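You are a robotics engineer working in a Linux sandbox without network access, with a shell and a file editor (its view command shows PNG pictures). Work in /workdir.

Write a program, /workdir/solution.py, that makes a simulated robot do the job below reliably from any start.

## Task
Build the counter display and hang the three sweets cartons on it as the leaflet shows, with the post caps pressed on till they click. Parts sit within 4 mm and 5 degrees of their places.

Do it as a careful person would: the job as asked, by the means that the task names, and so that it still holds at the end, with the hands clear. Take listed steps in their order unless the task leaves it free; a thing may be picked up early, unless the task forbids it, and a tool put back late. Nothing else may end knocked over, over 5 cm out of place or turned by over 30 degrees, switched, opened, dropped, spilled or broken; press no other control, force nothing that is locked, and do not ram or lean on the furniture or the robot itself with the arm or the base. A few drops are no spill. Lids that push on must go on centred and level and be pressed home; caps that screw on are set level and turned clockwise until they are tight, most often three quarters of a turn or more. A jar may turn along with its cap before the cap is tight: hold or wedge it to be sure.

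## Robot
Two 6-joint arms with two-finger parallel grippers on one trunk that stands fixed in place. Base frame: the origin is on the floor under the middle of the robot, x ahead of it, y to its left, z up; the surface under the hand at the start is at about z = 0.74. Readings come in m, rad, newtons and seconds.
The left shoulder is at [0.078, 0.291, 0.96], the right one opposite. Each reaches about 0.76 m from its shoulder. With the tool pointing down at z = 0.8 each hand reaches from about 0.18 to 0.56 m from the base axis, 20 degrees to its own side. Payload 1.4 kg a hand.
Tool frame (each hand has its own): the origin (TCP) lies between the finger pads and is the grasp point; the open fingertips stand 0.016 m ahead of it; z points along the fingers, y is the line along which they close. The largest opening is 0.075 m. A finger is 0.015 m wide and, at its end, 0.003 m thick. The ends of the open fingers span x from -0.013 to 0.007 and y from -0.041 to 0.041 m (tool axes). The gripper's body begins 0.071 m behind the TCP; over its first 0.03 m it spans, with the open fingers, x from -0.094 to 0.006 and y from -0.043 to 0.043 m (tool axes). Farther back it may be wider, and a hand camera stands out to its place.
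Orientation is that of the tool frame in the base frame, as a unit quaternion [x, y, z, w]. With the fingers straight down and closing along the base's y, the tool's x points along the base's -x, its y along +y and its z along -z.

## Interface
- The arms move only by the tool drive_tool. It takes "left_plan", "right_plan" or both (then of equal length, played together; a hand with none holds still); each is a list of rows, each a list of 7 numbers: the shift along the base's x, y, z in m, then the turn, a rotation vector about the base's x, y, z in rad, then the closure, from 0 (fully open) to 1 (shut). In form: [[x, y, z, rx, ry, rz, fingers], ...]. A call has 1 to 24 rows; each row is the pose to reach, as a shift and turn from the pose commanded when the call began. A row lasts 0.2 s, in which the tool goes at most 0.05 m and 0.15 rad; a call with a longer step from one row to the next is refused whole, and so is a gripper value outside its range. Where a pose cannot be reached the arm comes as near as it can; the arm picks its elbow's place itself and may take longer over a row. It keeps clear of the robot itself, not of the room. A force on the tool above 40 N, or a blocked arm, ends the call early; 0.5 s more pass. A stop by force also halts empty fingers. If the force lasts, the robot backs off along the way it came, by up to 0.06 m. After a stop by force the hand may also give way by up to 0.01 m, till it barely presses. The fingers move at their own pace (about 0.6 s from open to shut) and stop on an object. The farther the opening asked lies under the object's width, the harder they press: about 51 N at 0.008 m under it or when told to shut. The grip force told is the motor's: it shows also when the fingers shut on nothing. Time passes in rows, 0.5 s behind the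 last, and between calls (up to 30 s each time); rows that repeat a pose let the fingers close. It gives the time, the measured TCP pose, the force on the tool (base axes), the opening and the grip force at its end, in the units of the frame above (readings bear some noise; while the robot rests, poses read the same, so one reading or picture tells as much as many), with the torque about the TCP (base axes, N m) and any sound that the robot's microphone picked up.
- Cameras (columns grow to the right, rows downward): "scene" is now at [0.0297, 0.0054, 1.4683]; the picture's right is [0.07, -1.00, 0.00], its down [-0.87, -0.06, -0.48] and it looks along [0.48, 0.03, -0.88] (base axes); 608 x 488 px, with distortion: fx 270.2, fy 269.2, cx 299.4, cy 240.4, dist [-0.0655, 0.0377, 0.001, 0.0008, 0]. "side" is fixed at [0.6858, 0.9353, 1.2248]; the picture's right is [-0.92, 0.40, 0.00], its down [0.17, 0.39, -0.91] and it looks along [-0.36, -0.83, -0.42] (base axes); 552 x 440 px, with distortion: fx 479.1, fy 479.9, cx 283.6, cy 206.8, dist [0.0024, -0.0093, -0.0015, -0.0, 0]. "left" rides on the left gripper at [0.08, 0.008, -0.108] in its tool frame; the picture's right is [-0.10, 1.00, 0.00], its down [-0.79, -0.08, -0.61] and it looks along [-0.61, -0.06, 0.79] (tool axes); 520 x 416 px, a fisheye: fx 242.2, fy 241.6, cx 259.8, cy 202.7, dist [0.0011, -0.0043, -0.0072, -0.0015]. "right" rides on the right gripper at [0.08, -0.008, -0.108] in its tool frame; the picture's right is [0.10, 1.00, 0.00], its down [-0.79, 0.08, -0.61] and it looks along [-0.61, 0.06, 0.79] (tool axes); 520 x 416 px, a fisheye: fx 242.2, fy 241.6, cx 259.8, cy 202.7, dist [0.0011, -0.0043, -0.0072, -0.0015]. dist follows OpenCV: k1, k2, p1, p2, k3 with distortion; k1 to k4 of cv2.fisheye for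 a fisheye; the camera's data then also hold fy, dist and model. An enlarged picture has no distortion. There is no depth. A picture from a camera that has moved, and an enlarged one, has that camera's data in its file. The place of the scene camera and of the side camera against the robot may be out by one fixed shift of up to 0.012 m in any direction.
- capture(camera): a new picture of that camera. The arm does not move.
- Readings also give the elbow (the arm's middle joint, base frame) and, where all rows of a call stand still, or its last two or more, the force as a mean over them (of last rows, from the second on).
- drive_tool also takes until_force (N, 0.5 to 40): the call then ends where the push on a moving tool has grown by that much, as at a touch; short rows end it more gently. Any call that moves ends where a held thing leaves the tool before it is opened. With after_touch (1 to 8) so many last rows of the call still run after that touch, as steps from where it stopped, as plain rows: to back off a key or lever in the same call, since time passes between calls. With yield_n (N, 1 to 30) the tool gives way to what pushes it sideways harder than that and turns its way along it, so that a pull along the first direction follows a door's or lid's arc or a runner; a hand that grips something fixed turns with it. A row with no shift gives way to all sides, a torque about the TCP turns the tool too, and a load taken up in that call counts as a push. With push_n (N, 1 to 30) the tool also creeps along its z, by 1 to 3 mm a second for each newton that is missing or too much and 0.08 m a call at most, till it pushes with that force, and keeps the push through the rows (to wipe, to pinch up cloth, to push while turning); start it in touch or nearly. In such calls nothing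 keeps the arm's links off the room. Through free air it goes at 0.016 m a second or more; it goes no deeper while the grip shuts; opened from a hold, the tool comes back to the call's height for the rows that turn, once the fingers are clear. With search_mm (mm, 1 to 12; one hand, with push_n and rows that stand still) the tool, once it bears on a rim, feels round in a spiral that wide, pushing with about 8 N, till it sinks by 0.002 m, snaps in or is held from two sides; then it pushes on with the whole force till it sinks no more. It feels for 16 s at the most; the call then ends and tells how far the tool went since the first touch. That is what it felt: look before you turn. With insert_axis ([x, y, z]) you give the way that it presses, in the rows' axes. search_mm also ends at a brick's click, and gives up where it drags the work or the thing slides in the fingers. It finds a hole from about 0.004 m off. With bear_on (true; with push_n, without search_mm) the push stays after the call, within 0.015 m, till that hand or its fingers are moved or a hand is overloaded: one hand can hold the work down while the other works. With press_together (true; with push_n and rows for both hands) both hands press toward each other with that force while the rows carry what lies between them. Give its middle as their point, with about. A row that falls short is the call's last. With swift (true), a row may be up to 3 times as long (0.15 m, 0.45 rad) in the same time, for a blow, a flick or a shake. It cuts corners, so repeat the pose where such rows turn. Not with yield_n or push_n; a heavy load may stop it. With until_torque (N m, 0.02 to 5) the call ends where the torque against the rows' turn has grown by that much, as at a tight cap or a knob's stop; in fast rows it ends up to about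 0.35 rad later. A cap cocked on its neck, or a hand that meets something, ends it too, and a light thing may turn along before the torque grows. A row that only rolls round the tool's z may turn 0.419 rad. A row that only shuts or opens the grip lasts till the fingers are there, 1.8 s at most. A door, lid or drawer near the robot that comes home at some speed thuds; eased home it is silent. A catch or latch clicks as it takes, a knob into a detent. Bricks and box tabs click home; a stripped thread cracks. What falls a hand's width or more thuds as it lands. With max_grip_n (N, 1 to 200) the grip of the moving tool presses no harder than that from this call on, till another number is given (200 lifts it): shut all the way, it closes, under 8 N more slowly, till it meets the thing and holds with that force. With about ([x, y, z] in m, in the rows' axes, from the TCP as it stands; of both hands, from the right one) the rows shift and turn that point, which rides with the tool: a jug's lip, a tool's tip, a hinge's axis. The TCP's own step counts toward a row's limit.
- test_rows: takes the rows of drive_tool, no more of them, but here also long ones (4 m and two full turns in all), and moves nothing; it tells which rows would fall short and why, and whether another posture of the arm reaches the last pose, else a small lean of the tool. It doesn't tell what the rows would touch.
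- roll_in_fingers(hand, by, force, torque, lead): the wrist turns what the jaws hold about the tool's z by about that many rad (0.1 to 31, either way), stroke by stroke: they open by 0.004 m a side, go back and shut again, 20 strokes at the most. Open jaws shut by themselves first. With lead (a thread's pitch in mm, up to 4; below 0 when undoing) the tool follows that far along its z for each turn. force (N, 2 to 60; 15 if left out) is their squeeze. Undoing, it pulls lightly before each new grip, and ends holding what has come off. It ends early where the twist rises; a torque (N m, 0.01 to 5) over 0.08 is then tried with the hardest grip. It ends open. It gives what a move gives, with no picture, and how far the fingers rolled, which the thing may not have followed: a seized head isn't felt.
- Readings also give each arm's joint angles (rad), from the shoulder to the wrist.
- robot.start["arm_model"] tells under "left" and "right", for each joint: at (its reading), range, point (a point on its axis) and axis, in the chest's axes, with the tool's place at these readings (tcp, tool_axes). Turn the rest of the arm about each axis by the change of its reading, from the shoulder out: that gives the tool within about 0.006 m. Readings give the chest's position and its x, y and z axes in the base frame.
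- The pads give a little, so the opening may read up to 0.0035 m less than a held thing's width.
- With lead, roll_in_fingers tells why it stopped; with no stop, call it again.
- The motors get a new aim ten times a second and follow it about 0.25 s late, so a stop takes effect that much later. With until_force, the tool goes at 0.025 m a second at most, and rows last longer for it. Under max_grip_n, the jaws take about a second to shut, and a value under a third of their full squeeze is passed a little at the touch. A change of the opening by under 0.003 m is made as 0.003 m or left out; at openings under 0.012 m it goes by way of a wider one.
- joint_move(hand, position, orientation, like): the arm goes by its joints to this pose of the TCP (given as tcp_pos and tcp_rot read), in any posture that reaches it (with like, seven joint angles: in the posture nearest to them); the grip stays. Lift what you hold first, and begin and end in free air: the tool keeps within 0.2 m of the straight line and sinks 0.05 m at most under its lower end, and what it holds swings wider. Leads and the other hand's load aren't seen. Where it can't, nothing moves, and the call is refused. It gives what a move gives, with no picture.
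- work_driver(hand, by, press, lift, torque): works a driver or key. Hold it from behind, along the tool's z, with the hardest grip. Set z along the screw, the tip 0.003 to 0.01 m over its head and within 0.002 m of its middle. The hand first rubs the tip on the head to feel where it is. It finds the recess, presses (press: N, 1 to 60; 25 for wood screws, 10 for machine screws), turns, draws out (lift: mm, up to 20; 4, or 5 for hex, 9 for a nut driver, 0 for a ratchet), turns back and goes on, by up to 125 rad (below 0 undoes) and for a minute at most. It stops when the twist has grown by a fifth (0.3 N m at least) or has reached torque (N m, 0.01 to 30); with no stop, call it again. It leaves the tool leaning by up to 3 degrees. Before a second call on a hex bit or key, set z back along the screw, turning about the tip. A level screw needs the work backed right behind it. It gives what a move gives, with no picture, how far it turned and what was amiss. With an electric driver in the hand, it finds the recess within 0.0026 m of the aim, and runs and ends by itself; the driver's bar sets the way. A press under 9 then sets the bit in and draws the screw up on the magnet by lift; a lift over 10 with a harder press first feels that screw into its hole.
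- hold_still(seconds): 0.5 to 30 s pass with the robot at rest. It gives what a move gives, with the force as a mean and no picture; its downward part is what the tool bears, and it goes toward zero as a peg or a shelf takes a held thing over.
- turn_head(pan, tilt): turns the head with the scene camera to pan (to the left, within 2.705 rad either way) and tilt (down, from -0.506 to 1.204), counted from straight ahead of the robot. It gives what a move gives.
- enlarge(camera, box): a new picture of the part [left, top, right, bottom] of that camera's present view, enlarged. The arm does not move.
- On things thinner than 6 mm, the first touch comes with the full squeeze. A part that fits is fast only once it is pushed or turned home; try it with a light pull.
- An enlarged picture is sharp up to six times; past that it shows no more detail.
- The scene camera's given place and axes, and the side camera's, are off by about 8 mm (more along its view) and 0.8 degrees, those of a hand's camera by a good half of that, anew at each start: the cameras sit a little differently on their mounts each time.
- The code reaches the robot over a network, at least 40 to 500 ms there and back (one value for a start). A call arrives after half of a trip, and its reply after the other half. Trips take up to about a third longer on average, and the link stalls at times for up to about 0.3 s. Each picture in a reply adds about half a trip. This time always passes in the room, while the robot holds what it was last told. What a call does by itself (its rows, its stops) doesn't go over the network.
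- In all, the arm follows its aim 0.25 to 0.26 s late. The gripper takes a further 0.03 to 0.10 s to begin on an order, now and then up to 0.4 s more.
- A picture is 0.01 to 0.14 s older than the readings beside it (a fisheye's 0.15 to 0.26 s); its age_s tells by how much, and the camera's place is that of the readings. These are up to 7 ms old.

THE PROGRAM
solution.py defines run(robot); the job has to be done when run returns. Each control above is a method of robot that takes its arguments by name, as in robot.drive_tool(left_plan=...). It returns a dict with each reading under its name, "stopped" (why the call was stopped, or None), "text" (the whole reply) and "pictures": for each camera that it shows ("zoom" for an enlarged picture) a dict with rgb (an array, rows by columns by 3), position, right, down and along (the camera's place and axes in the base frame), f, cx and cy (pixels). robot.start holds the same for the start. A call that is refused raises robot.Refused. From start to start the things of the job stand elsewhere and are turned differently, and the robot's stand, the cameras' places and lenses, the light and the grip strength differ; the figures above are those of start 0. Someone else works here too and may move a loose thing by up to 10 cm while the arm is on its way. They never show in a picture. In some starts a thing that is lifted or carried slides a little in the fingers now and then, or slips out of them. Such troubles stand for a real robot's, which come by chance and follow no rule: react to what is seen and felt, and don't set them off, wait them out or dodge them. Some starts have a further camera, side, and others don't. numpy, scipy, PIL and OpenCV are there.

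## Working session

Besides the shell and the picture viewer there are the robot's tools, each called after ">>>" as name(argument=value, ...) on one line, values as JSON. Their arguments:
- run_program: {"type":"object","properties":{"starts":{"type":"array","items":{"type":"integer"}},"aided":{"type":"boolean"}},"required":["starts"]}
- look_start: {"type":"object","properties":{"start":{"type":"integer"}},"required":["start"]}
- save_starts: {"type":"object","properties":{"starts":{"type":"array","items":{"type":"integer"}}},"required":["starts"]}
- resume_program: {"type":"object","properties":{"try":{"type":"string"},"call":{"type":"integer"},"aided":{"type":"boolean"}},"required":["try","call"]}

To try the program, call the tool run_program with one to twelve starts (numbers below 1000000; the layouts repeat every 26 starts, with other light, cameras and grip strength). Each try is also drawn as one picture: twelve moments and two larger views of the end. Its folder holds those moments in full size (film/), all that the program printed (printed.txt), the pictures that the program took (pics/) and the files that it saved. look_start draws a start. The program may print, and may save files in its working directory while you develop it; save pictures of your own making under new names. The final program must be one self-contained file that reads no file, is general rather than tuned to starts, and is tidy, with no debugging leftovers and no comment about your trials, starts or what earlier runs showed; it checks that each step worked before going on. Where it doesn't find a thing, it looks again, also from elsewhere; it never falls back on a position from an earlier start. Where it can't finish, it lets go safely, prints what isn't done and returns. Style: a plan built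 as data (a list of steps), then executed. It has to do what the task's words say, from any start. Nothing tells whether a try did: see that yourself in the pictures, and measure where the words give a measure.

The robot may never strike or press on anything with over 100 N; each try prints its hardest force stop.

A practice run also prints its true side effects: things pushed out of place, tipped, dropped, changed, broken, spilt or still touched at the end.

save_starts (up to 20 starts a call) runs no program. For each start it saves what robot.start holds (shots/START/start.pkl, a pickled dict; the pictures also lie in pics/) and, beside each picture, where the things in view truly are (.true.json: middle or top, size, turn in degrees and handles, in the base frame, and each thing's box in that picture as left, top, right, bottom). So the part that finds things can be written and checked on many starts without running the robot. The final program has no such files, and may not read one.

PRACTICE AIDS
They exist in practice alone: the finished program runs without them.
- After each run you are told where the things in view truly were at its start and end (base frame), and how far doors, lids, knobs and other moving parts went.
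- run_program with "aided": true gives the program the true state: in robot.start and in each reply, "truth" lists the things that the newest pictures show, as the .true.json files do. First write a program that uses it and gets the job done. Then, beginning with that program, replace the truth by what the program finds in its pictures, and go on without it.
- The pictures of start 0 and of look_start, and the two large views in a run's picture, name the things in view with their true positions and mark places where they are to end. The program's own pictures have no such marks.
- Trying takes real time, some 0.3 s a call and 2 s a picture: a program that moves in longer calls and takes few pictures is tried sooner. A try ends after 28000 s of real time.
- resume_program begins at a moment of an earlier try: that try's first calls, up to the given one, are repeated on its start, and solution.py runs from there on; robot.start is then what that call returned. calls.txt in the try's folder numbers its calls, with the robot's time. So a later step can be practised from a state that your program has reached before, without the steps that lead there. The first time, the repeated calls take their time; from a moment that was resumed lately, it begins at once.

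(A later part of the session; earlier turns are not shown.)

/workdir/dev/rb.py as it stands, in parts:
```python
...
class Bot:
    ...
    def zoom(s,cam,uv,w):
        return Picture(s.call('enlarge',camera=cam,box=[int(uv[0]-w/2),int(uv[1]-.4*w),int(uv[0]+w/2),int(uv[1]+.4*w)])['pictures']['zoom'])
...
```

>>> run_program(starts=[1025,1026,1027,1028,1029,1030,1031,1032,1033,1034,1035,1036], aided=false)

```text
start 1025: the program ran to its end; ended at 992 s after 640 calls; force stops 0; side effects: none; picture: runs/042_start1025/film.png
truly, at the start (base frame, m): grooved post middle [0.51, -0.3, 0.874], turned -90.0 degrees; grooved post middle [0.51, -0.39, 0.874], turned -90.0 degrees; plain pegboard middle [0.385, 0.245, 0.784], turned -90.0 degrees; notched pegboard middle [0.475, 0.245, 0.791], turned -90.0 degrees; header sign middle [0.295, 0.245, 0.774], turned -90.0 degrees; display hook middle [0.388, -0.29, 0.781], turned -90.0 degrees; red sweets carton middle [0.292, -0.179, 0.797], turned 69.0 degrees; display hook middle [0.388, -0.36, 0.781], turned -90.0 degrees; yellow sweets carton middle [0.332, -0.485, 0.797], turned -41.0 degrees; display hook middle [0.388, -0.43, 0.781], turned -90.0 degrees; pink sweets carton middle [0.468, -0.472, 0.797], turned 131.0 degrees; post cap middle [0.258, 0.202, 0.757], turned -128.0 degrees; post cap middle [0.537, -0.163, 0.757], turned -102.0 degrees; stand board middle [0.385, -0.07, 0.769], turned -90.0 degrees; stand foot middle [0.415, -0.07, 0.771], turned -90.0 degrees
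truly, at the end (base frame, m): grooved post middle [0.439, 0.05, 0.884], turned -90.0 degrees; grooved post middle [0.439, -0.19, 0.884], turned 90.0 degrees; plain pegboard middle [0.44, -0.069, 0.829], turned 90.0 degrees; notched pegboard middle [0.439, -0.07, 0.906], turned -90.0 degrees; header sign middle [0.439, -0.069, 0.974], turned -90.0 degrees; display hook middle [0.411, 0.0, 0.922], turned -90.0 degrees; red sweets carton middle [0.403, 0.001, 0.872], turned -90.0 degrees; display hook middle [0.411, -0.07, 0.922], turned -90.0 degrees; yellow sweets carton middle [0.403, -0.07, 0.872], turned -90.0 degrees; display hook middle [0.411, -0.14, 0.922], turned -90.0 degrees; pink sweets carton middle [0.402, -0.14, 0.872], turned 90.0 degrees; post cap middle [0.439, 0.05, 1.009], turned -90.0 degrees; post cap middle [0.439, -0.19, 1.01], turned -90.0 degrees; orange lead middle [0.49, 0.574, 0.743]
Setback: the post slipped out of the right hand.
Setback: the notched pegboard slipped out of the left hand.
Setback: the cap slipped out of the right hand.
Setback: the cap slipped out of the left hand.

start 1026: the program ran to its end; ended at 910 s after 588 calls; force stops 0; side effects: none; picture: runs/042_start1026/film.png
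truly, at the start (base frame, m): grooved post middle [0.56, -0.2, 0.874], turned -90.0 degrees; grooved post middle [0.56, -0.29, 0.874], turned -90.0 degrees; plain pegboard middle [0.435, 0.345, 0.784], turned -90.0 degrees; notched pegboard middle [0.525, 0.345, 0.791], turned -90.0 degrees; header sign middle [0.345, 0.345, 0.774], turned -90.0 degrees; display hook middle [0.438, -0.19, 0.781], turned -90.0 degrees; red sweets carton middle [0.284, -0.178, 0.797], turned -180.0 degrees; display hook middle [0.438, -0.26, 0.781], turned -90.0 degrees; yellow sweets carton middle [0.481, -0.392, 0.797], turned -46.0 degrees; display hook middle [0.438, -0.33, 0.781], turned -90.0 degrees; pink sweets carton middle [0.303, -0.268, 0.797], turned -160.0 degrees; post cap middle [0.303, 0.362, 0.757], turned 176.0 degrees; post cap middle [0.35, -0.205, 0.757], turned 56.0 degrees; stand board middle [0.435, 0.03, 0.769], turned -90.0 degrees; stand foot middle [0.465, 0.03, 0.771], turned -90.0 degrees
truly, at the end (base frame, m): grooved post middle [0.489, 0.15, 0.884], turned -90.0 degrees; grooved post middle [0.489, -0.09, 0.884], turned -90.0 degrees; plain pegboard middle [0.49, 0.029, 0.829], turned -90.0 degrees; notched pegboard middle [0.489, 0.029, 0.906], turned -90.0 degrees; header sign middle [0.488, 0.03, 0.974], turned -90.0 degrees; display hook middle [0.461, 0.1, 0.922], turned -90.0 degrees; red sweets carton middle [0.451, 0.1, 0.872], turned -90.0 degrees; display hook middle [0.461, 0.03, 0.922], turned -90.0 degrees; yellow sweets carton middle [0.454, 0.03, 0.872], turned -90.0 degrees; display hook middle [0.461, -0.04, 0.922], turned -90.0 degrees; pink sweets carton middle [0.453, -0.04, 0.872], turned -90.0 degrees; post cap middle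 [0.488, -0.09, 1.009], turned 90.0 degrees; post cap middle [0.488, 0.15, 1.009], turned -90.0 degrees

start 1027: the program ran to its end; ended at 804 s after 583 calls; force stops 0; side effects: none; picture: runs/042_start1027/film.png
truly, at the start (base frame, m): grooved post middle [0.56, -0.25, 0.874], turned -90.0 degrees; grooved post middle [0.56, -0.34, 0.874], turned -90.0 degrees; plain pegboard middle [0.435, 0.295, 0.784], turned -90.0 degrees; notched pegboard middle [0.525, 0.295, 0.791], turned -90.0 degrees; header sign middle [0.345, 0.295, 0.774], turned -90.0 degrees; display hook middle [0.438, -0.24, 0.781], turned -90.0 degrees; red sweets carton middle [0.324, -0.408, 0.797], turned 138.0 degrees; display hook middle [0.438, -0.31, 0.781], turned -90.0 degrees; yellow sweets carton middle [0.327, -0.031, 0.797], turned -75.0 degrees; display hook middle [0.438, -0.38, 0.781], turned -90.0 degrees; pink sweets carton middle [0.4, -0.539, 0.757], turned -176.0 degrees; post cap middle [0.292, 0.067, 0.757], turned -169.0 degrees; post cap middle [0.282, 0.161, 0.757], turned 83.0 degrees; stand board middle [0.435, -0.02, 0.769], turned -90.0 degrees; stand foot middle [0.465, -0.02, 0.771], turned -90.0 degrees
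truly, at the end (base frame, m): grooved post middle [0.49, 0.1, 0.884], turned -90.0 degrees; grooved post middle [0.49, -0.14, 0.884], turned -90.0 degrees; plain pegboard middle [0.49, -0.021, 0.829], turned 90.0 degrees; notched pegboard middle [0.49, -0.019, 0.906], turned -90.0 degrees; header sign middle [0.49, -0.021, 0.974], turned -90.0 degrees; display hook middle [0.462, 0.05, 0.922], turned -90.0 degrees; red sweets carton middle [0.453, 0.05, 0.872], turned 91.0 degrees; display hook middle [0.462, -0.02, 0.922], turned -90.0 degrees; yellow sweets carton middle [0.454, -0.02, 0.872], turned -89.0 degrees; display hook middle [0.462, -0.09, 0.922], turned -90.0 degrees; pink sweets carton middle [0.453, -0.09, 0.872], turned -90.0 degrees; post cap middle [0.49, -0.14, 1.009], turned -90.0 degrees; post cap middle [0.49, 0.1, 1.009], turned 91.0 degrees

start 1028: the program ran to its end; ended at 808 s after 526 calls; force stops 0; side effects: none; picture: runs/042_start1028/film.png
truly, at the start (base frame, m): grooved post middle [0.51, -0.2, 0.874], turned -90.0 degrees; grooved post middle [0.51, -0.29, 0.874], turned -90.0 degrees; plain pegboard middle [0.385, 0.345, 0.784], turned -90.0 degrees; notched pegboard middle [0.475, 0.345, 0.791], turned -90.0 degrees; header sign middle [0.295, 0.345, 0.774], turned -90.0 degrees; display hook middle [0.388, -0.19, 0.781], turned -90.0 degrees; red sweets carton middle [0.545, -0.12, 0.797], turned 29.0 degrees; display hook middle [0.388, -0.26, 0.781], turned -90.0 degrees; yellow sweets carton middle [0.496, -0.348, 0.797], turned 159.0 degrees; display hook middle [0.388, -0.33, 0.781], turned -90.0 degrees; pink sweets carton middle [0.285, -0.274, 0.797], turned 150.0 degrees;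 post cap middle [0.293, 0.101, 0.757], turned -73.0 degrees; post cap middle [0.572, 0.048, 0.754], turned 137.0 degrees; stand board middle [0.385, 0.03, 0.769], turned -90.0 degrees; stand foot middle [0.415, 0.03, 0.771], turned -90.0 degrees
truly, at the end (base frame, m): grooved post middle [0.439, 0.15, 0.884], turned -90.0 degrees; grooved post middle [0.439, -0.09, 0.884], turned -90.0 degrees; plain pegboard middle [0.44, 0.03, 0.829], turned 90.0 degrees; notched pegboard middle [0.439, 0.029, 0.906], turned -90.0 degrees; header sign middle [0.438, 0.029, 0.974], turned -90.0 degrees; display hook middle [0.411, 0.099, 0.922], turned -90.0 degrees; red sweets carton middle [0.406, 0.099, 0.872], turned -90.0 degrees; display hook middle [0.411, 0.029, 0.922], turned -90.0 degrees; yellow sweets carton middle [0.403, 0.029, 0.872], turned 91.0 degrees; display hook middle [0.411, -0.041, 0.922], turned -90.0 degrees; pink sweets carton middle [0.404, -0.041, 0.872], turned -91.0 degrees; post cap middle [0.438, 0.15, 1.009], turned -90.0 degrees; post cap middle [0.438, -0.09, 1.009], turned 90.0 degrees
Setback: the sign slipped out of the left hand.

start 1029: the program ran to its end; ended at 780 s after 534 calls; force stops 0; side effects: none; picture: runs/042_start1029/film.png
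truly, at the start (base frame, m): grooved post middle [0.56, -0.1, 0.874], turned -90.0 degrees; grooved post middle [0.56, -0.19, 0.874], turned -90.0 degrees; plain pegboard middle [0.435, 0.445, 0.784], turned -90.0 degrees; notched pegboard middle [0.525, 0.445, 0.791], turned -90.0 degrees; header sign middle [0.345, 0.445, 0.774], turned -90.0 degrees; display hook middle [0.438, -0.09, 0.781], turned -90.0 degrees; red sweets carton middle [0.262, -0.024, 0.797], turned -10.0 degrees; display hook middle [0.438, -0.16, 0.781], turned -90.0 degrees; yellow sweets carton middle [0.335, 0.021, 0.797], turned 136.0 degrees; display hook middle [0.438, -0.23, 0.781], turned -90.0 degrees; pink sweets carton middle [0.296, -0.305, 0.797], turned 79.0 degrees; post cap middle [0.356, 0.242, 0.757], turned -50.0 degrees; post cap middle [0.566, -0.017, 0.757], turned 150.0 degrees; stand board middle [0.435, 0.13, 0.769], turned -90.0 degrees; stand foot middle [0.465, 0.13, 0.771], turned -90.0 degrees
truly, at the end (base frame, m): grooved post middle [0.489, 0.25, 0.884], turned -90.0 degrees; grooved post middle [0.49, 0.01, 0.884], turned -90.0 degrees; plain pegboard middle [0.49, 0.13, 0.829], turned 90.0 degrees; notched pegboard middle [0.489, 0.13, 0.906], turned -90.0 degrees; header sign middle [0.489, 0.131, 0.974], turned 90.0 degrees; display hook middle [0.461, 0.2, 0.922], turned -90.0 degrees; red sweets carton middle [0.452, 0.2, 0.872], turned 90.0 degrees; display hook middle [0.462, 0.13, 0.922], turned -90.0 degrees; yellow sweets carton middle [0.452, 0.13, 0.872], turned 91.0 degrees; display hook middle [0.462, 0.06, 0.922], turned -90.0 degrees; pink sweets carton middle [0.455, 0.059, 0.872], turned 90.0 degrees; post cap middle [0.489,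 0.01, 1.009], turned -90.0 degrees; post cap middle [0.489, 0.25, 1.009], turned -90.0 degrees

start 1030: the program ran to its end; ended at 1426 s after 756 calls; force stops 0; side effects: none; picture: runs/042_start1030/film.png
truly, at the start (base frame, m): grooved post middle [0.51, -0.2, 0.874], turned -90.0 degrees; grooved post middle [0.51, -0.29, 0.874], turned -90.0 degrees; plain pegboard middle [0.385, 0.345, 0.784], turned -90.0 degrees; notched pegboard middle [0.475, 0.345, 0.791], turned -90.0 degrees; header sign middle [0.295, 0.345, 0.774], turned -90.0 degrees; display hook middle [0.388, -0.19, 0.781], turned -90.0 degrees; red sweets carton middle [0.267, -0.027, 0.797], turned 176.0 degrees; display hook middle [0.388, -0.26, 0.781], turned -90.0 degrees; yellow sweets carton middle [0.32, -0.496, 0.757], turned 156.0 degrees; display hook middle [0.388, -0.33, 0.781], turned -90.0 degrees; pink sweets carton middle [0.242, -0.3, 0.797], turned -114.0 degrees; post cap middle [0.285, 0.184, 0.757], turned -16.0 degrees; post cap middle [0.55, -0.148, 0.757], turned 148.0 degrees; stand board middle [0.385, 0.03, 0.769], turned -90.0 degrees; stand foot middle [0.415, 0.03, 0.771], turned -90.0 degrees
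truly, at the end (base frame, m): grooved post middle [0.439, 0.15, 0.884], turned -90.0 degrees; grooved post middle [0.439, -0.09, 0.884], turned -90.0 degrees; plain pegboard middle [0.44, 0.031, 0.829], turned -90.0 degrees; notched pegboard middle [0.439, 0.031, 0.906], turned -90.0 degrees; header sign middle [0.438, 0.031, 0.974], turned -90.0 degrees; display hook middle [0.411, 0.101, 0.922], turned -90.0 degrees; red sweets carton middle [0.403, 0.102, 0.872], turned -90.0 degrees; display hook middle [0.411, 0.031, 0.922], turned -90.0 degrees; yellow sweets carton middle [0.403, 0.031, 0.872], turned -91.0 degrees; display hook middle [0.411, -0.038, 0.922], turned -90.0 degrees; pink sweets carton middle [0.405, -0.038, 0.872], turned 90.0 degrees; post cap middle [0.439, 0.15, 1.009], turned 90.0 degrees; post cap middle [0.439, -0.09, 1.009], turned 90.0 degrees
Setback: the plain pegboard does not go into place.
Setback: the hook slipped out of the right hand.
Setback: the pink carton slipped out of the right hand.

start 1031: the program ran to its end; ended at 963 s after 596 calls; force stops 0; side effects: none; picture: runs/042_start1031/film.png
truly, at the start (base frame, m): grooved post middle [0.56, -0.2, 0.874], turned -90.0 degrees; grooved post middle [0.56, -0.29, 0.874], turned -90.0 degrees; plain pegboard middle [0.435, 0.345, 0.784], turned -90.0 degrees; notched pegboard middle [0.525, 0.345, 0.791], turned -90.0 degrees; header sign middle [0.345, 0.345, 0.774], turned -90.0 degrees; display hook middle [0.438, -0.19, 0.781], turned -90.0 degrees; red sweets carton middle [0.528, -0.378, 0.797], turned 46.0 degrees; display hook middle [0.438, -0.26, 0.781], turned -90.0 degrees; yellow sweets carton middle [0.286, -0.071,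 0.797], turned 145.0 degrees; display hook middle [0.438, -0.33, 0.781], turned -90.0 degrees; pink sweets carton middle [0.681, -0.253, 0.757], turned -90.0 degrees; post cap middle [0.244, -0.244, 0.752], turned 91.0 degrees; post cap middle [0.342, -0.165, 0.757], turned 117.0 degrees; stand board middle [0.435, 0.03, 0.769], turned -90.0 degrees; stand foot middle [0.465, 0.03, 0.771], turned -90.0 degrees
truly, at the end (base frame, m): grooved post middle [0.489, 0.15, 0.884], turned -90.0 degrees; grooved post middle [0.489, -0.09, 0.884], turned -90.0 degrees; plain pegboard middle [0.49, 0.03, 0.829], turned 90.0 degrees; notched pegboard middle [0.489, 0.031, 0.906], turned -90.0 degrees; header sign middle [0.488, 0.031, 0.974], turned -90.0 degrees; display hook middle [0.461, 0.101, 0.922], turned -90.0 degrees; red sweets carton middle [0.454, 0.101, 0.872], turned 90.0 degrees; display hook middle [0.461, 0.031, 0.922], turned -90.0 degrees; yellow sweets carton middle [0.454, 0.031, 0.872], turned -90.0 degrees; display hook middle [0.461, -0.039, 0.922], turned -90.0 degrees; pink sweets carton middle [0.453, -0.038, 0.872], turned -92.0 degrees; post cap middle [0.488, -0.09, 1.009], turned -90.0 degrees; post cap middle [0.488, 0.15, 1.009], turned -90.0 degrees

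start 1032: the program ran to its end; ended at 1251 s after 673 calls; force stops 0; side effects: none; picture: runs/042_start1032/film.png
truly, at the start (base frame, m): grooved post middle [0.51, -0.15, 0.874], turned -90.0 degrees; grooved post middle [0.51, -0.24, 0.874], turned -90.0 degrees; plain pegboard middle [0.385, 0.395, 0.784], turned -90.0 degrees; notched pegboard middle [0.475, 0.395, 0.791], turned -90.0 degrees; header sign middle [0.295, 0.395, 0.774], turned -90.0 degrees; display hook middle [0.388, -0.14, 0.781], turned -90.0 degrees; red sweets carton middle [0.3, -0.293, 0.797], turned -95.0 degrees; display hook middle [0.388, -0.21, 0.781], turned -90.0 degrees; yellow sweets carton middle [0.216, -0.104, 0.797], turned -29.0 degrees; display hook middle [0.388, -0.28, 0.781], turned -90.0 degrees; pink sweets carton middle [0.41, -0.33, 0.797], turned -4.0 degrees; post cap middle [0.332, 0.439, 0.757], turned 12.0 degrees; post cap middle [0.533, -0.099, 0.757], turned -51.0 degrees; stand board middle [0.385, 0.08, 0.769], turned -90.0 degrees; stand foot middle [0.415, 0.08, 0.771], turned -90.0 degrees; orange lead middle [0.49, 0.724, 0.743]
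truly, at the end (base frame, m): grooved post middle [0.439, 0.2, 0.884], turned -90.0 degrees; grooved post middle [0.439, -0.04, 0.884], turned -90.0 degrees; plain pegboard middle [0.44, 0.081, 0.829], turned -90.0 degrees; notched pegboard middle [0.439, 0.081, 0.906], turned -90.0 degrees; header sign middle [0.438, 0.081, 0.974], turned 90.0 degrees; display hook middle [0.411, 0.151, 0.922], turned -90.0 degrees; red sweets carton middle [0.401, 0.151, 0.872], turned 91.0 degrees; display hook middle [0.411, 0.08, 0.922], turned -90.0 degrees; yellow sweets carton middle [0.401, 0.081, 0.872], turned 90.0 degrees; display hook middle [0.411, 0.01, 0.922], turned -90.0 degrees; pink sweets carton middle [0.405, 0.01, 0.872], turned 91.0 degrees; post cap middle [0.438, 0.2, 1.009], turned 90.0 degrees; post cap middle [0.438, -0.04, 1.009], turned -90.0 degrees
Setback: the cap is not where it was.
Setback: the pink carton slipped out of the right hand.

start 1033: the program ran to its end; ended at 830 s after 529 calls; force stops 0; side effects: none; picture: runs/042_start1033/film.png
truly, at the start (base frame, m): grooved post middle [0.46, -0.1, 0.874], turned -90.0 degrees; grooved post middle [0.46, -0.19, 0.874], turned -90.0 degrees; plain pegboard middle [0.335, 0.445, 0.784], turned -90.0 degrees; notched pegboard middle [0.425, 0.445, 0.791], turned -90.0 degrees; header sign middle [0.245, 0.445, 0.774], turned -90.0 degrees; display hook middle [0.338, -0.09, 0.781], turned -90.0 degrees; red sweets carton middle [0.574, -0.015, 0.757], turned -114.0 degrees; display hook middle [0.338, -0.16, 0.781], turned -90.0 degrees; yellow sweets carton middle [0.265, -0.395, 0.757], turned -157.0 degrees; display hook middle [0.338, -0.23, 0.781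], turned -90.0 degrees; pink sweets carton middle [0.256, -0.196, 0.797], turned -84.0 degrees; post cap middle [0.463, 0.225, 0.757], turned 146.0 degrees; post cap middle [0.19, 0.22, 0.757], turned -49.0 degrees; stand foot middle [0.365, 0.13, 0.771], turned -90.0 degrees; stand board middle [0.335, 0.13, 0.769], turned -90.0 degrees; leaflet middle [0.646, 0.408, 0.873], turned -93.0 degrees
truly, at the end (base frame, m): grooved post middle [0.389, 0.25, 0.884], turned -90.0 degrees; grooved post middle [0.389, 0.01, 0.884], turned -90.0 degrees; plain pegboard middle [0.39, 0.129, 0.829], turned 90.0 degrees; notched pegboard middle [0.389, 0.131, 0.906], turned -90.0 degrees; header sign middle [0.388, 0.131, 0.974], turned 90.0 degrees; display hook middle [0.361, 0.201, 0.922], turned -90.0 degrees; red sweets carton middle [0.352, 0.201, 0.872], turned -89.0 degrees; display hook middle [0.361, 0.132, 0.922], turned -90.0 degrees; yellow sweets carton middle [0.352, 0.132, 0.872], turned -90.0 degrees; display hook middle [0.361, 0.061, 0.922], turned -90.0 degrees; pink sweets carton middle [0.351, 0.061, 0.872], turned 90.0 degrees; post cap middle [0.389, 0.25, 1.009], turned 90.0 degrees; post cap middle [0.389, 0.01, 1.009], turned 91.0 degrees

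start 1034: the program ran to its end; ended at 876 s after 554 calls; force stops 0; side effects: none; picture: runs/042_start1034/film.png
truly, at the start (base frame, m): grooved post middle [0.56, -0.2, 0.874], turned -90.0 degrees; grooved post middle [0.56, -0.29, 0.874], turned -90.0 degrees; plain pegboard middle [0.435, 0.345, 0.784], turned -90.0 degrees; notched pegboard middle [0.525, 0.345, 0.791], turned -90.0 degrees; header sign middle [0.345, 0.345, 0.774], turned -90.0 degrees; display hook middle [0.438, -0.19, 0.781], turned -90.0 degrees; red sweets carton middle [0.279, -0.095, 0.797], turned 93.0 degrees; display hook middle [0.438, -0.26, 0.781], turned -90.0 degrees; yellow sweets carton middle [0.42, -0.376, 0.797], turned -5.0 degrees; display hook middle [0.438, -0.33, 0.781], turned -90.0 degrees; pink sweets carton middle [0.523, -0.382, 0.797], turned 1.0 degrees; post cap middle [0.358, 0.014, 0.757], turned 77.0 degrees; post cap middle [0.295, -0.35, 0.757], turned 145.0 degrees; stand board middle [0.435, 0.03, 0.769], turned -90.0 degrees; stand foot middle [0.465, 0.03, 0.771], turned -90.0 degrees
truly, at the end (base frame, m): grooved post middle [0.489, 0.15, 0.884], turned -90.0 degrees; grooved post middle [0.489, -0.09, 0.884], turned -90.0 degrees; plain pegboard middle [0.49, 0.029, 0.829], turned -90.0 degrees; notched pegboard middle [0.489, 0.031, 0.906], turned -90.0 degrees; header sign middle [0.488, 0.029, 0.974], turned -90.0 degrees; display hook middle [0.461, 0.101, 0.922], turned -90.0 degrees; red sweets carton middle [0.454, 0.101, 0.872], turned -90.0 degrees; display hook middle [0.461, 0.03, 0.922], turned -90.0 degrees; yellow sweets carton middle [0.452, 0.03, 0.872], turned 91.0 degrees; display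 hook middle [0.461, -0.039, 0.922], turned -90.0 degrees; pink sweets carton middle [0.454, -0.038, 0.872], turned 90.0 degrees; post cap middle [0.488, 0.15, 1.009], turned 90.0 degrees; post cap middle [0.488, -0.09, 1.009], turned 91.0 degrees
Setback: the red carton slipped out of the left hand.
Setback: the red carton slipped out of the right hand.

start 1035: the program ran to its end; ended at 947 s after 627 calls; force stops 0; side effects: none; picture: runs/042_start1035/film.png
truly, at the start (base frame, m): grooved post middle [0.56, -0.3, 0.874], turned -90.0 degrees; grooved post middle [0.56, -0.39, 0.874], turned -90.0 degrees; plain pegboard middle [0.435, 0.245, 0.784], turned -90.0 degrees; notched pegboard middle [0.525, 0.245, 0.791], turned -90.0 degrees; header sign middle [0.345, 0.245, 0.774], turned -90.0 degrees; display hook middle [0.438, -0.29, 0.781], turned -90.0 degrees; red sweets carton middle [0.324, -0.19, 0.797], turned -93.0 degrees; display hook middle [0.438, -0.36, 0.781], turned -90.0 degrees; yellow sweets carton middle [0.293, -0.362, 0.797], turned 147.0 degrees; display hook middle [0.438, -0.43, 0.781], turned -90.0 degrees; pink sweets carton middle [0.326, -0.115, 0.797], turned -178.0 degrees; post cap middle [0.246, -0.055, 0.753], turned 9.0 degrees; post cap middle [0.345, 0.001, 0.757], turned -79.0 degrees; stand board middle [0.435, -0.07, 0.769], turned -90.0 degrees; stand foot middle [0.465, -0.07, 0.771], turned -90.0 degrees
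truly, at the end (base frame, m): grooved post middle [0.489, 0.05, 0.884], turned -90.0 degrees; grooved post middle [0.489, -0.19, 0.884], turned -90.0 degrees; plain pegboard middle [0.49, -0.069, 0.829], turned 90.0 degrees; notched pegboard middle [0.489, -0.069, 0.906], turned -90.0 degrees; header sign middle [0.488, -0.069, 0.974], turned -90.0 degrees; display hook middle [0.461, 0.001, 0.922], turned -90.0 degrees; red sweets carton middle [0.453, 0.001, 0.872], turned -89.0 degrees; display hook middle [0.461, -0.069, 0.922], turned -90.0 degrees; yellow sweets carton middle [0.455, -0.069, 0.872], turned 90.0 degrees; display hook middle [0.461, -0.139, 0.922], turned -90.0 degrees; pink sweets carton middle [0.452, -0.139, 0.872], turned -90.0 degrees; post cap middle [0.488, -0.19, 1.009], turned 90.0 degrees; post cap middle [0.488, 0.05, 1.01], turned -90.0 degrees
Setback: the right hand did not get hold of the plain pegboard.
Setback: the right hand did not get hold of the plain pegboard.
Setback: the right hand did not get hold of the plain pegboard.

start 1036: the program ran to its end; ended at 1073 s after 580 calls; force stops 0; side effects: none; picture: runs/042_start1036/film.png
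truly, at the start (base frame, m): grooved post middle [0.51, -0.25, 0.874], turned -90.0 degrees; grooved post middle [0.51, -0.34, 0.874], turned -90.0 degrees; plain pegboard middle [0.385, 0.295, 0.784], turned -90.0 degrees; notched pegboard middle [0.475, 0.295, 0.791], turned -90.0 degrees; header sign middle [0.295, 0.295, 0.774], turned -90.0 degrees; display hook middle [0.388, -0.24, 0.781], turned -90.0 degrees; red sweets carton middle [0.29, -0.307, 0.797], turned -69.0 degrees; display hook middle [0.388, -0.31, 0.781], turned -90.0 degrees; yellow sweets carton middle [0.261, -0.076, 0.797], turned -161.0 degrees; display hook middle [0.388, -0.38, 0.781], turned -90.0 degrees; pink sweets carton middle [0.487, -0.414, 0.797], turned -158.0 degrees; post cap middle [0.293, -0.011, 0.757], turned -2.0 degrees; post cap middle [0.219, 0.19, 0.757], turned -48.0 degrees; stand board middle [0.385, -0.02, 0.769], turned -90.0 degrees; stand foot middle [0.415, -0.02, 0.771], turned -90.0 degrees
truly, at the end (base frame, m): grooved post middle [0.44, 0.1, 0.884], turned -90.0 degrees; grooved post middle [0.44, -0.14, 0.884], turned -90.0 degrees; plain pegboard middle [0.44, -0.02, 0.829], turned 90.0 degrees; notched pegboard middle [0.44, -0.019, 0.906], turned -90.0 degrees; header sign middle [0.44, -0.021, 0.974], turned -90.0 degrees; display hook middle [0.412, 0.051, 0.922], turned -90.0 degrees; red sweets carton middle [0.402, 0.051, 0.872], turned 90.0 degrees; display hook middle [0.412, -0.02, 0.922], turned -90.0 degrees; yellow sweets carton middle [0.407, -0.019, 0.872], turned 88.0 degrees; display hook middle [0.412, -0.09, 0.922], turned -90.0 degrees; pink sweets carton middle [0.404, -0.09, 0.872], turned -90.0 degrees; post cap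 middle [0.44, -0.14, 1.009], turned -90.0 degrees; post cap middle [0.439, 0.1, 1.009], turned -91.0 degrees; orange lead middle [0.49, 0.624, 0.743]
Setback: the hook slipped out of the right hand.
```

```bash
cd /workdir; ls runs/042_start1036/film; python3 - <<'EOF'
import glob,cv2,numpy as np
ims=[]
for n in range(1025,1037):
    f=sorted(glob.glob(f'/workdir/runs/042_start{n}/pics/*zoom.png'))[-1]
    im=cv2.resize(cv2.imread(f),(480,384));cv2.putText(im,str(n),(5,25),0,.8,(0,255,0),2);ims.append(im)
cv2.imwrite('/tmp/a.png',np.vstack([np.hstack(ims[i:i+4]) for i in (0,4,8)]))
EOF
for n in $(seq 1025 1036); do echo "$n: $(tail -22 runs/042_start$n/calls.txt | awk '{print substr($4,1,4)}' | tr '\n' ' ')"; grep -i -h "hardest\|Not done\|askew" runs/042_start$n/printed.txt; done
```

```text
00_0s.png
01_54s.png
02_107s.png
03_159s.png
04_249s.png
05_335s.png
06_466s.png
07_565s.png
08_695s.png
09_827s.png
10_917s.png
11_1073s.png
1025: driv driv driv driv capt enla enla driv driv capt enla driv driv driv driv driv driv capt enla driv enla enla 
1026: capt enla driv capt enla driv capt enla driv driv driv driv driv driv driv driv capt enla driv driv enla enla 
1027: capt enla enla driv driv driv driv capt enla enla driv enla driv capt enla driv driv driv driv driv enla enla 
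1028: driv driv driv driv capt enla enla driv capt enla driv driv driv driv driv driv capt enla driv driv enla enla 
1029: enla driv driv driv driv capt enla driv capt enla driv driv driv driv driv driv driv capt enla driv enla enla 
1030: driv capt enla enla driv driv capt enla enla driv driv driv driv driv driv capt enla enla driv driv enla enla 
1031: driv driv driv capt enla enla driv capt enla enla driv driv driv driv driv capt enla enla driv driv enla enla 
1032: capt enla enla driv driv driv capt enla driv capt enla driv driv driv driv driv driv capt enla driv enla enla 
1033: enla enla driv driv driv capt enla enla driv capt enla driv driv driv driv driv capt enla driv driv enla enla 
1034: enla driv driv driv driv capt enla enla driv driv capt enla driv driv driv driv driv capt enla driv enla enla 
1035: driv driv driv capt enla enla driv capt enla enla driv driv driv driv driv capt enla enla driv driv enla enla 
1036: driv driv driv driv driv capt enla driv enla driv driv capt enla driv driv driv driv driv driv driv enla enla 
```

View /tmp/a.png

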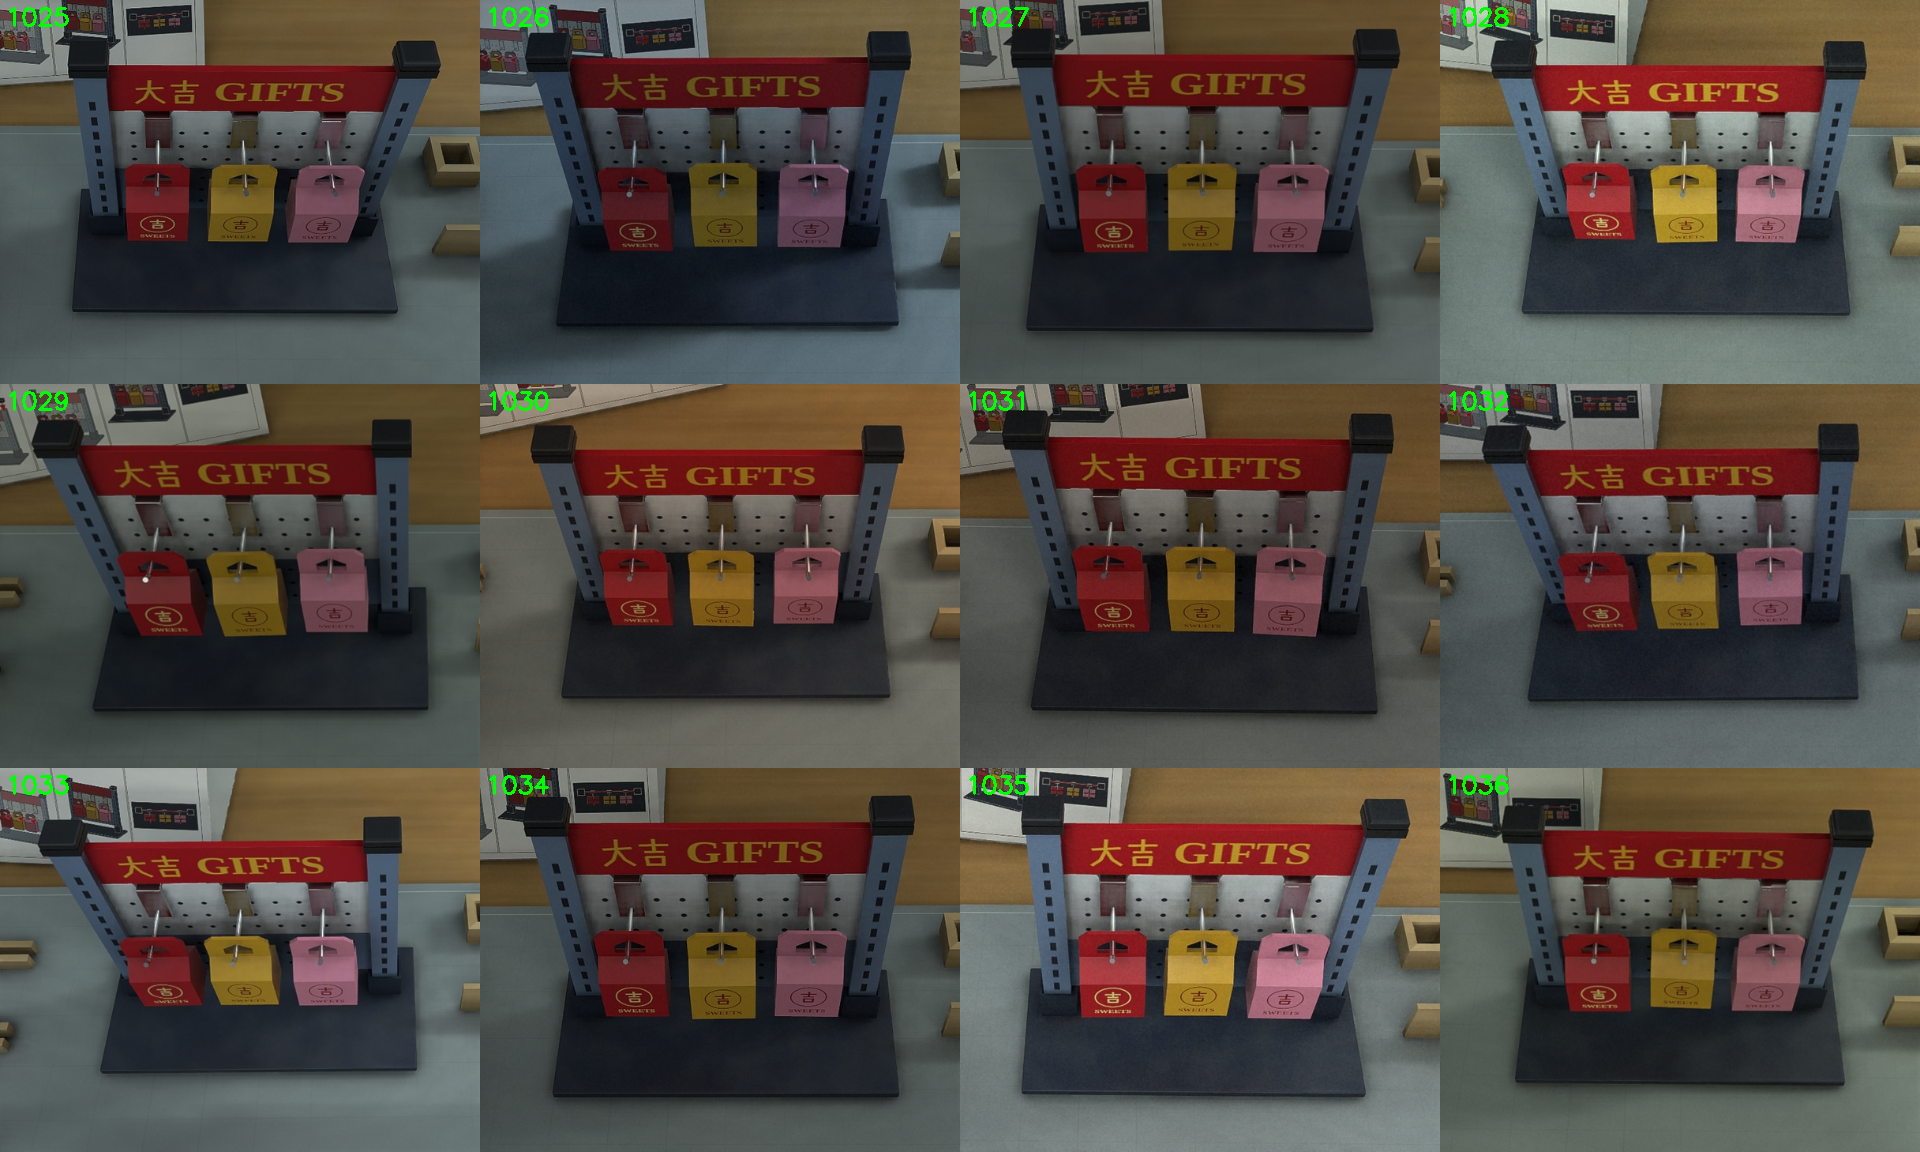

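```bash
cd /workdir; cmp solution.py runs/042_start1036/solution.py && echo "identical to the tried file"; grep -n -i -E "TRACE|DEBUG|# DEV|open\(|pickle|imwrite|imread|truth|np\.(save|load)|/workdir|start [0-9]" solution.py | head; grep -n -E "^(import|from) " solution.py; grep -n "print(" solution.py; head -12 solution.py; cat runs/042_start10*/printed.txt | grep -c "slipped"; grep -l slipped runs/042_start10*/printed.txt | wc -l
```

```text
identical to the tried file
2313:    return max((T @ same for same in SAME[part.kind]), key=lambda S: np.trace(S[:3, :3].T @ like[:3, :3]))
6:import collections
7:import contextlib
8:import copy
9:import functools
10:import itertools
11:from dataclasses import dataclass, replace
13:import cv2
14:import numpy as np
15:from numpy.lib.stride_tricks import sliding_window_view
16:from scipy.linalg import block_diag
17:from scipy.spatial import ConvexHull
18:from scipy.spatial.transform import Rotation
3001:                print(f"Left askew: {step.words}.")
3096:                print(f"Setback: {trouble}.")
3113:        return print(f"Nothing is done: {trouble}.")
3117:        print(f"Not done: {step.words}.")
"""Builds the counter display of the leaflet and hangs the three sweets cartons on it.

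All planning is done in the kit frame: origin under the middle of the stand's foot, on the mat,
x away from the robot, z up. Parts are measured in mm and kept in m.
"""
import collections
import contextlib
import copy
import functools
import itertools
from dataclasses import dataclass, replace

11
6
```

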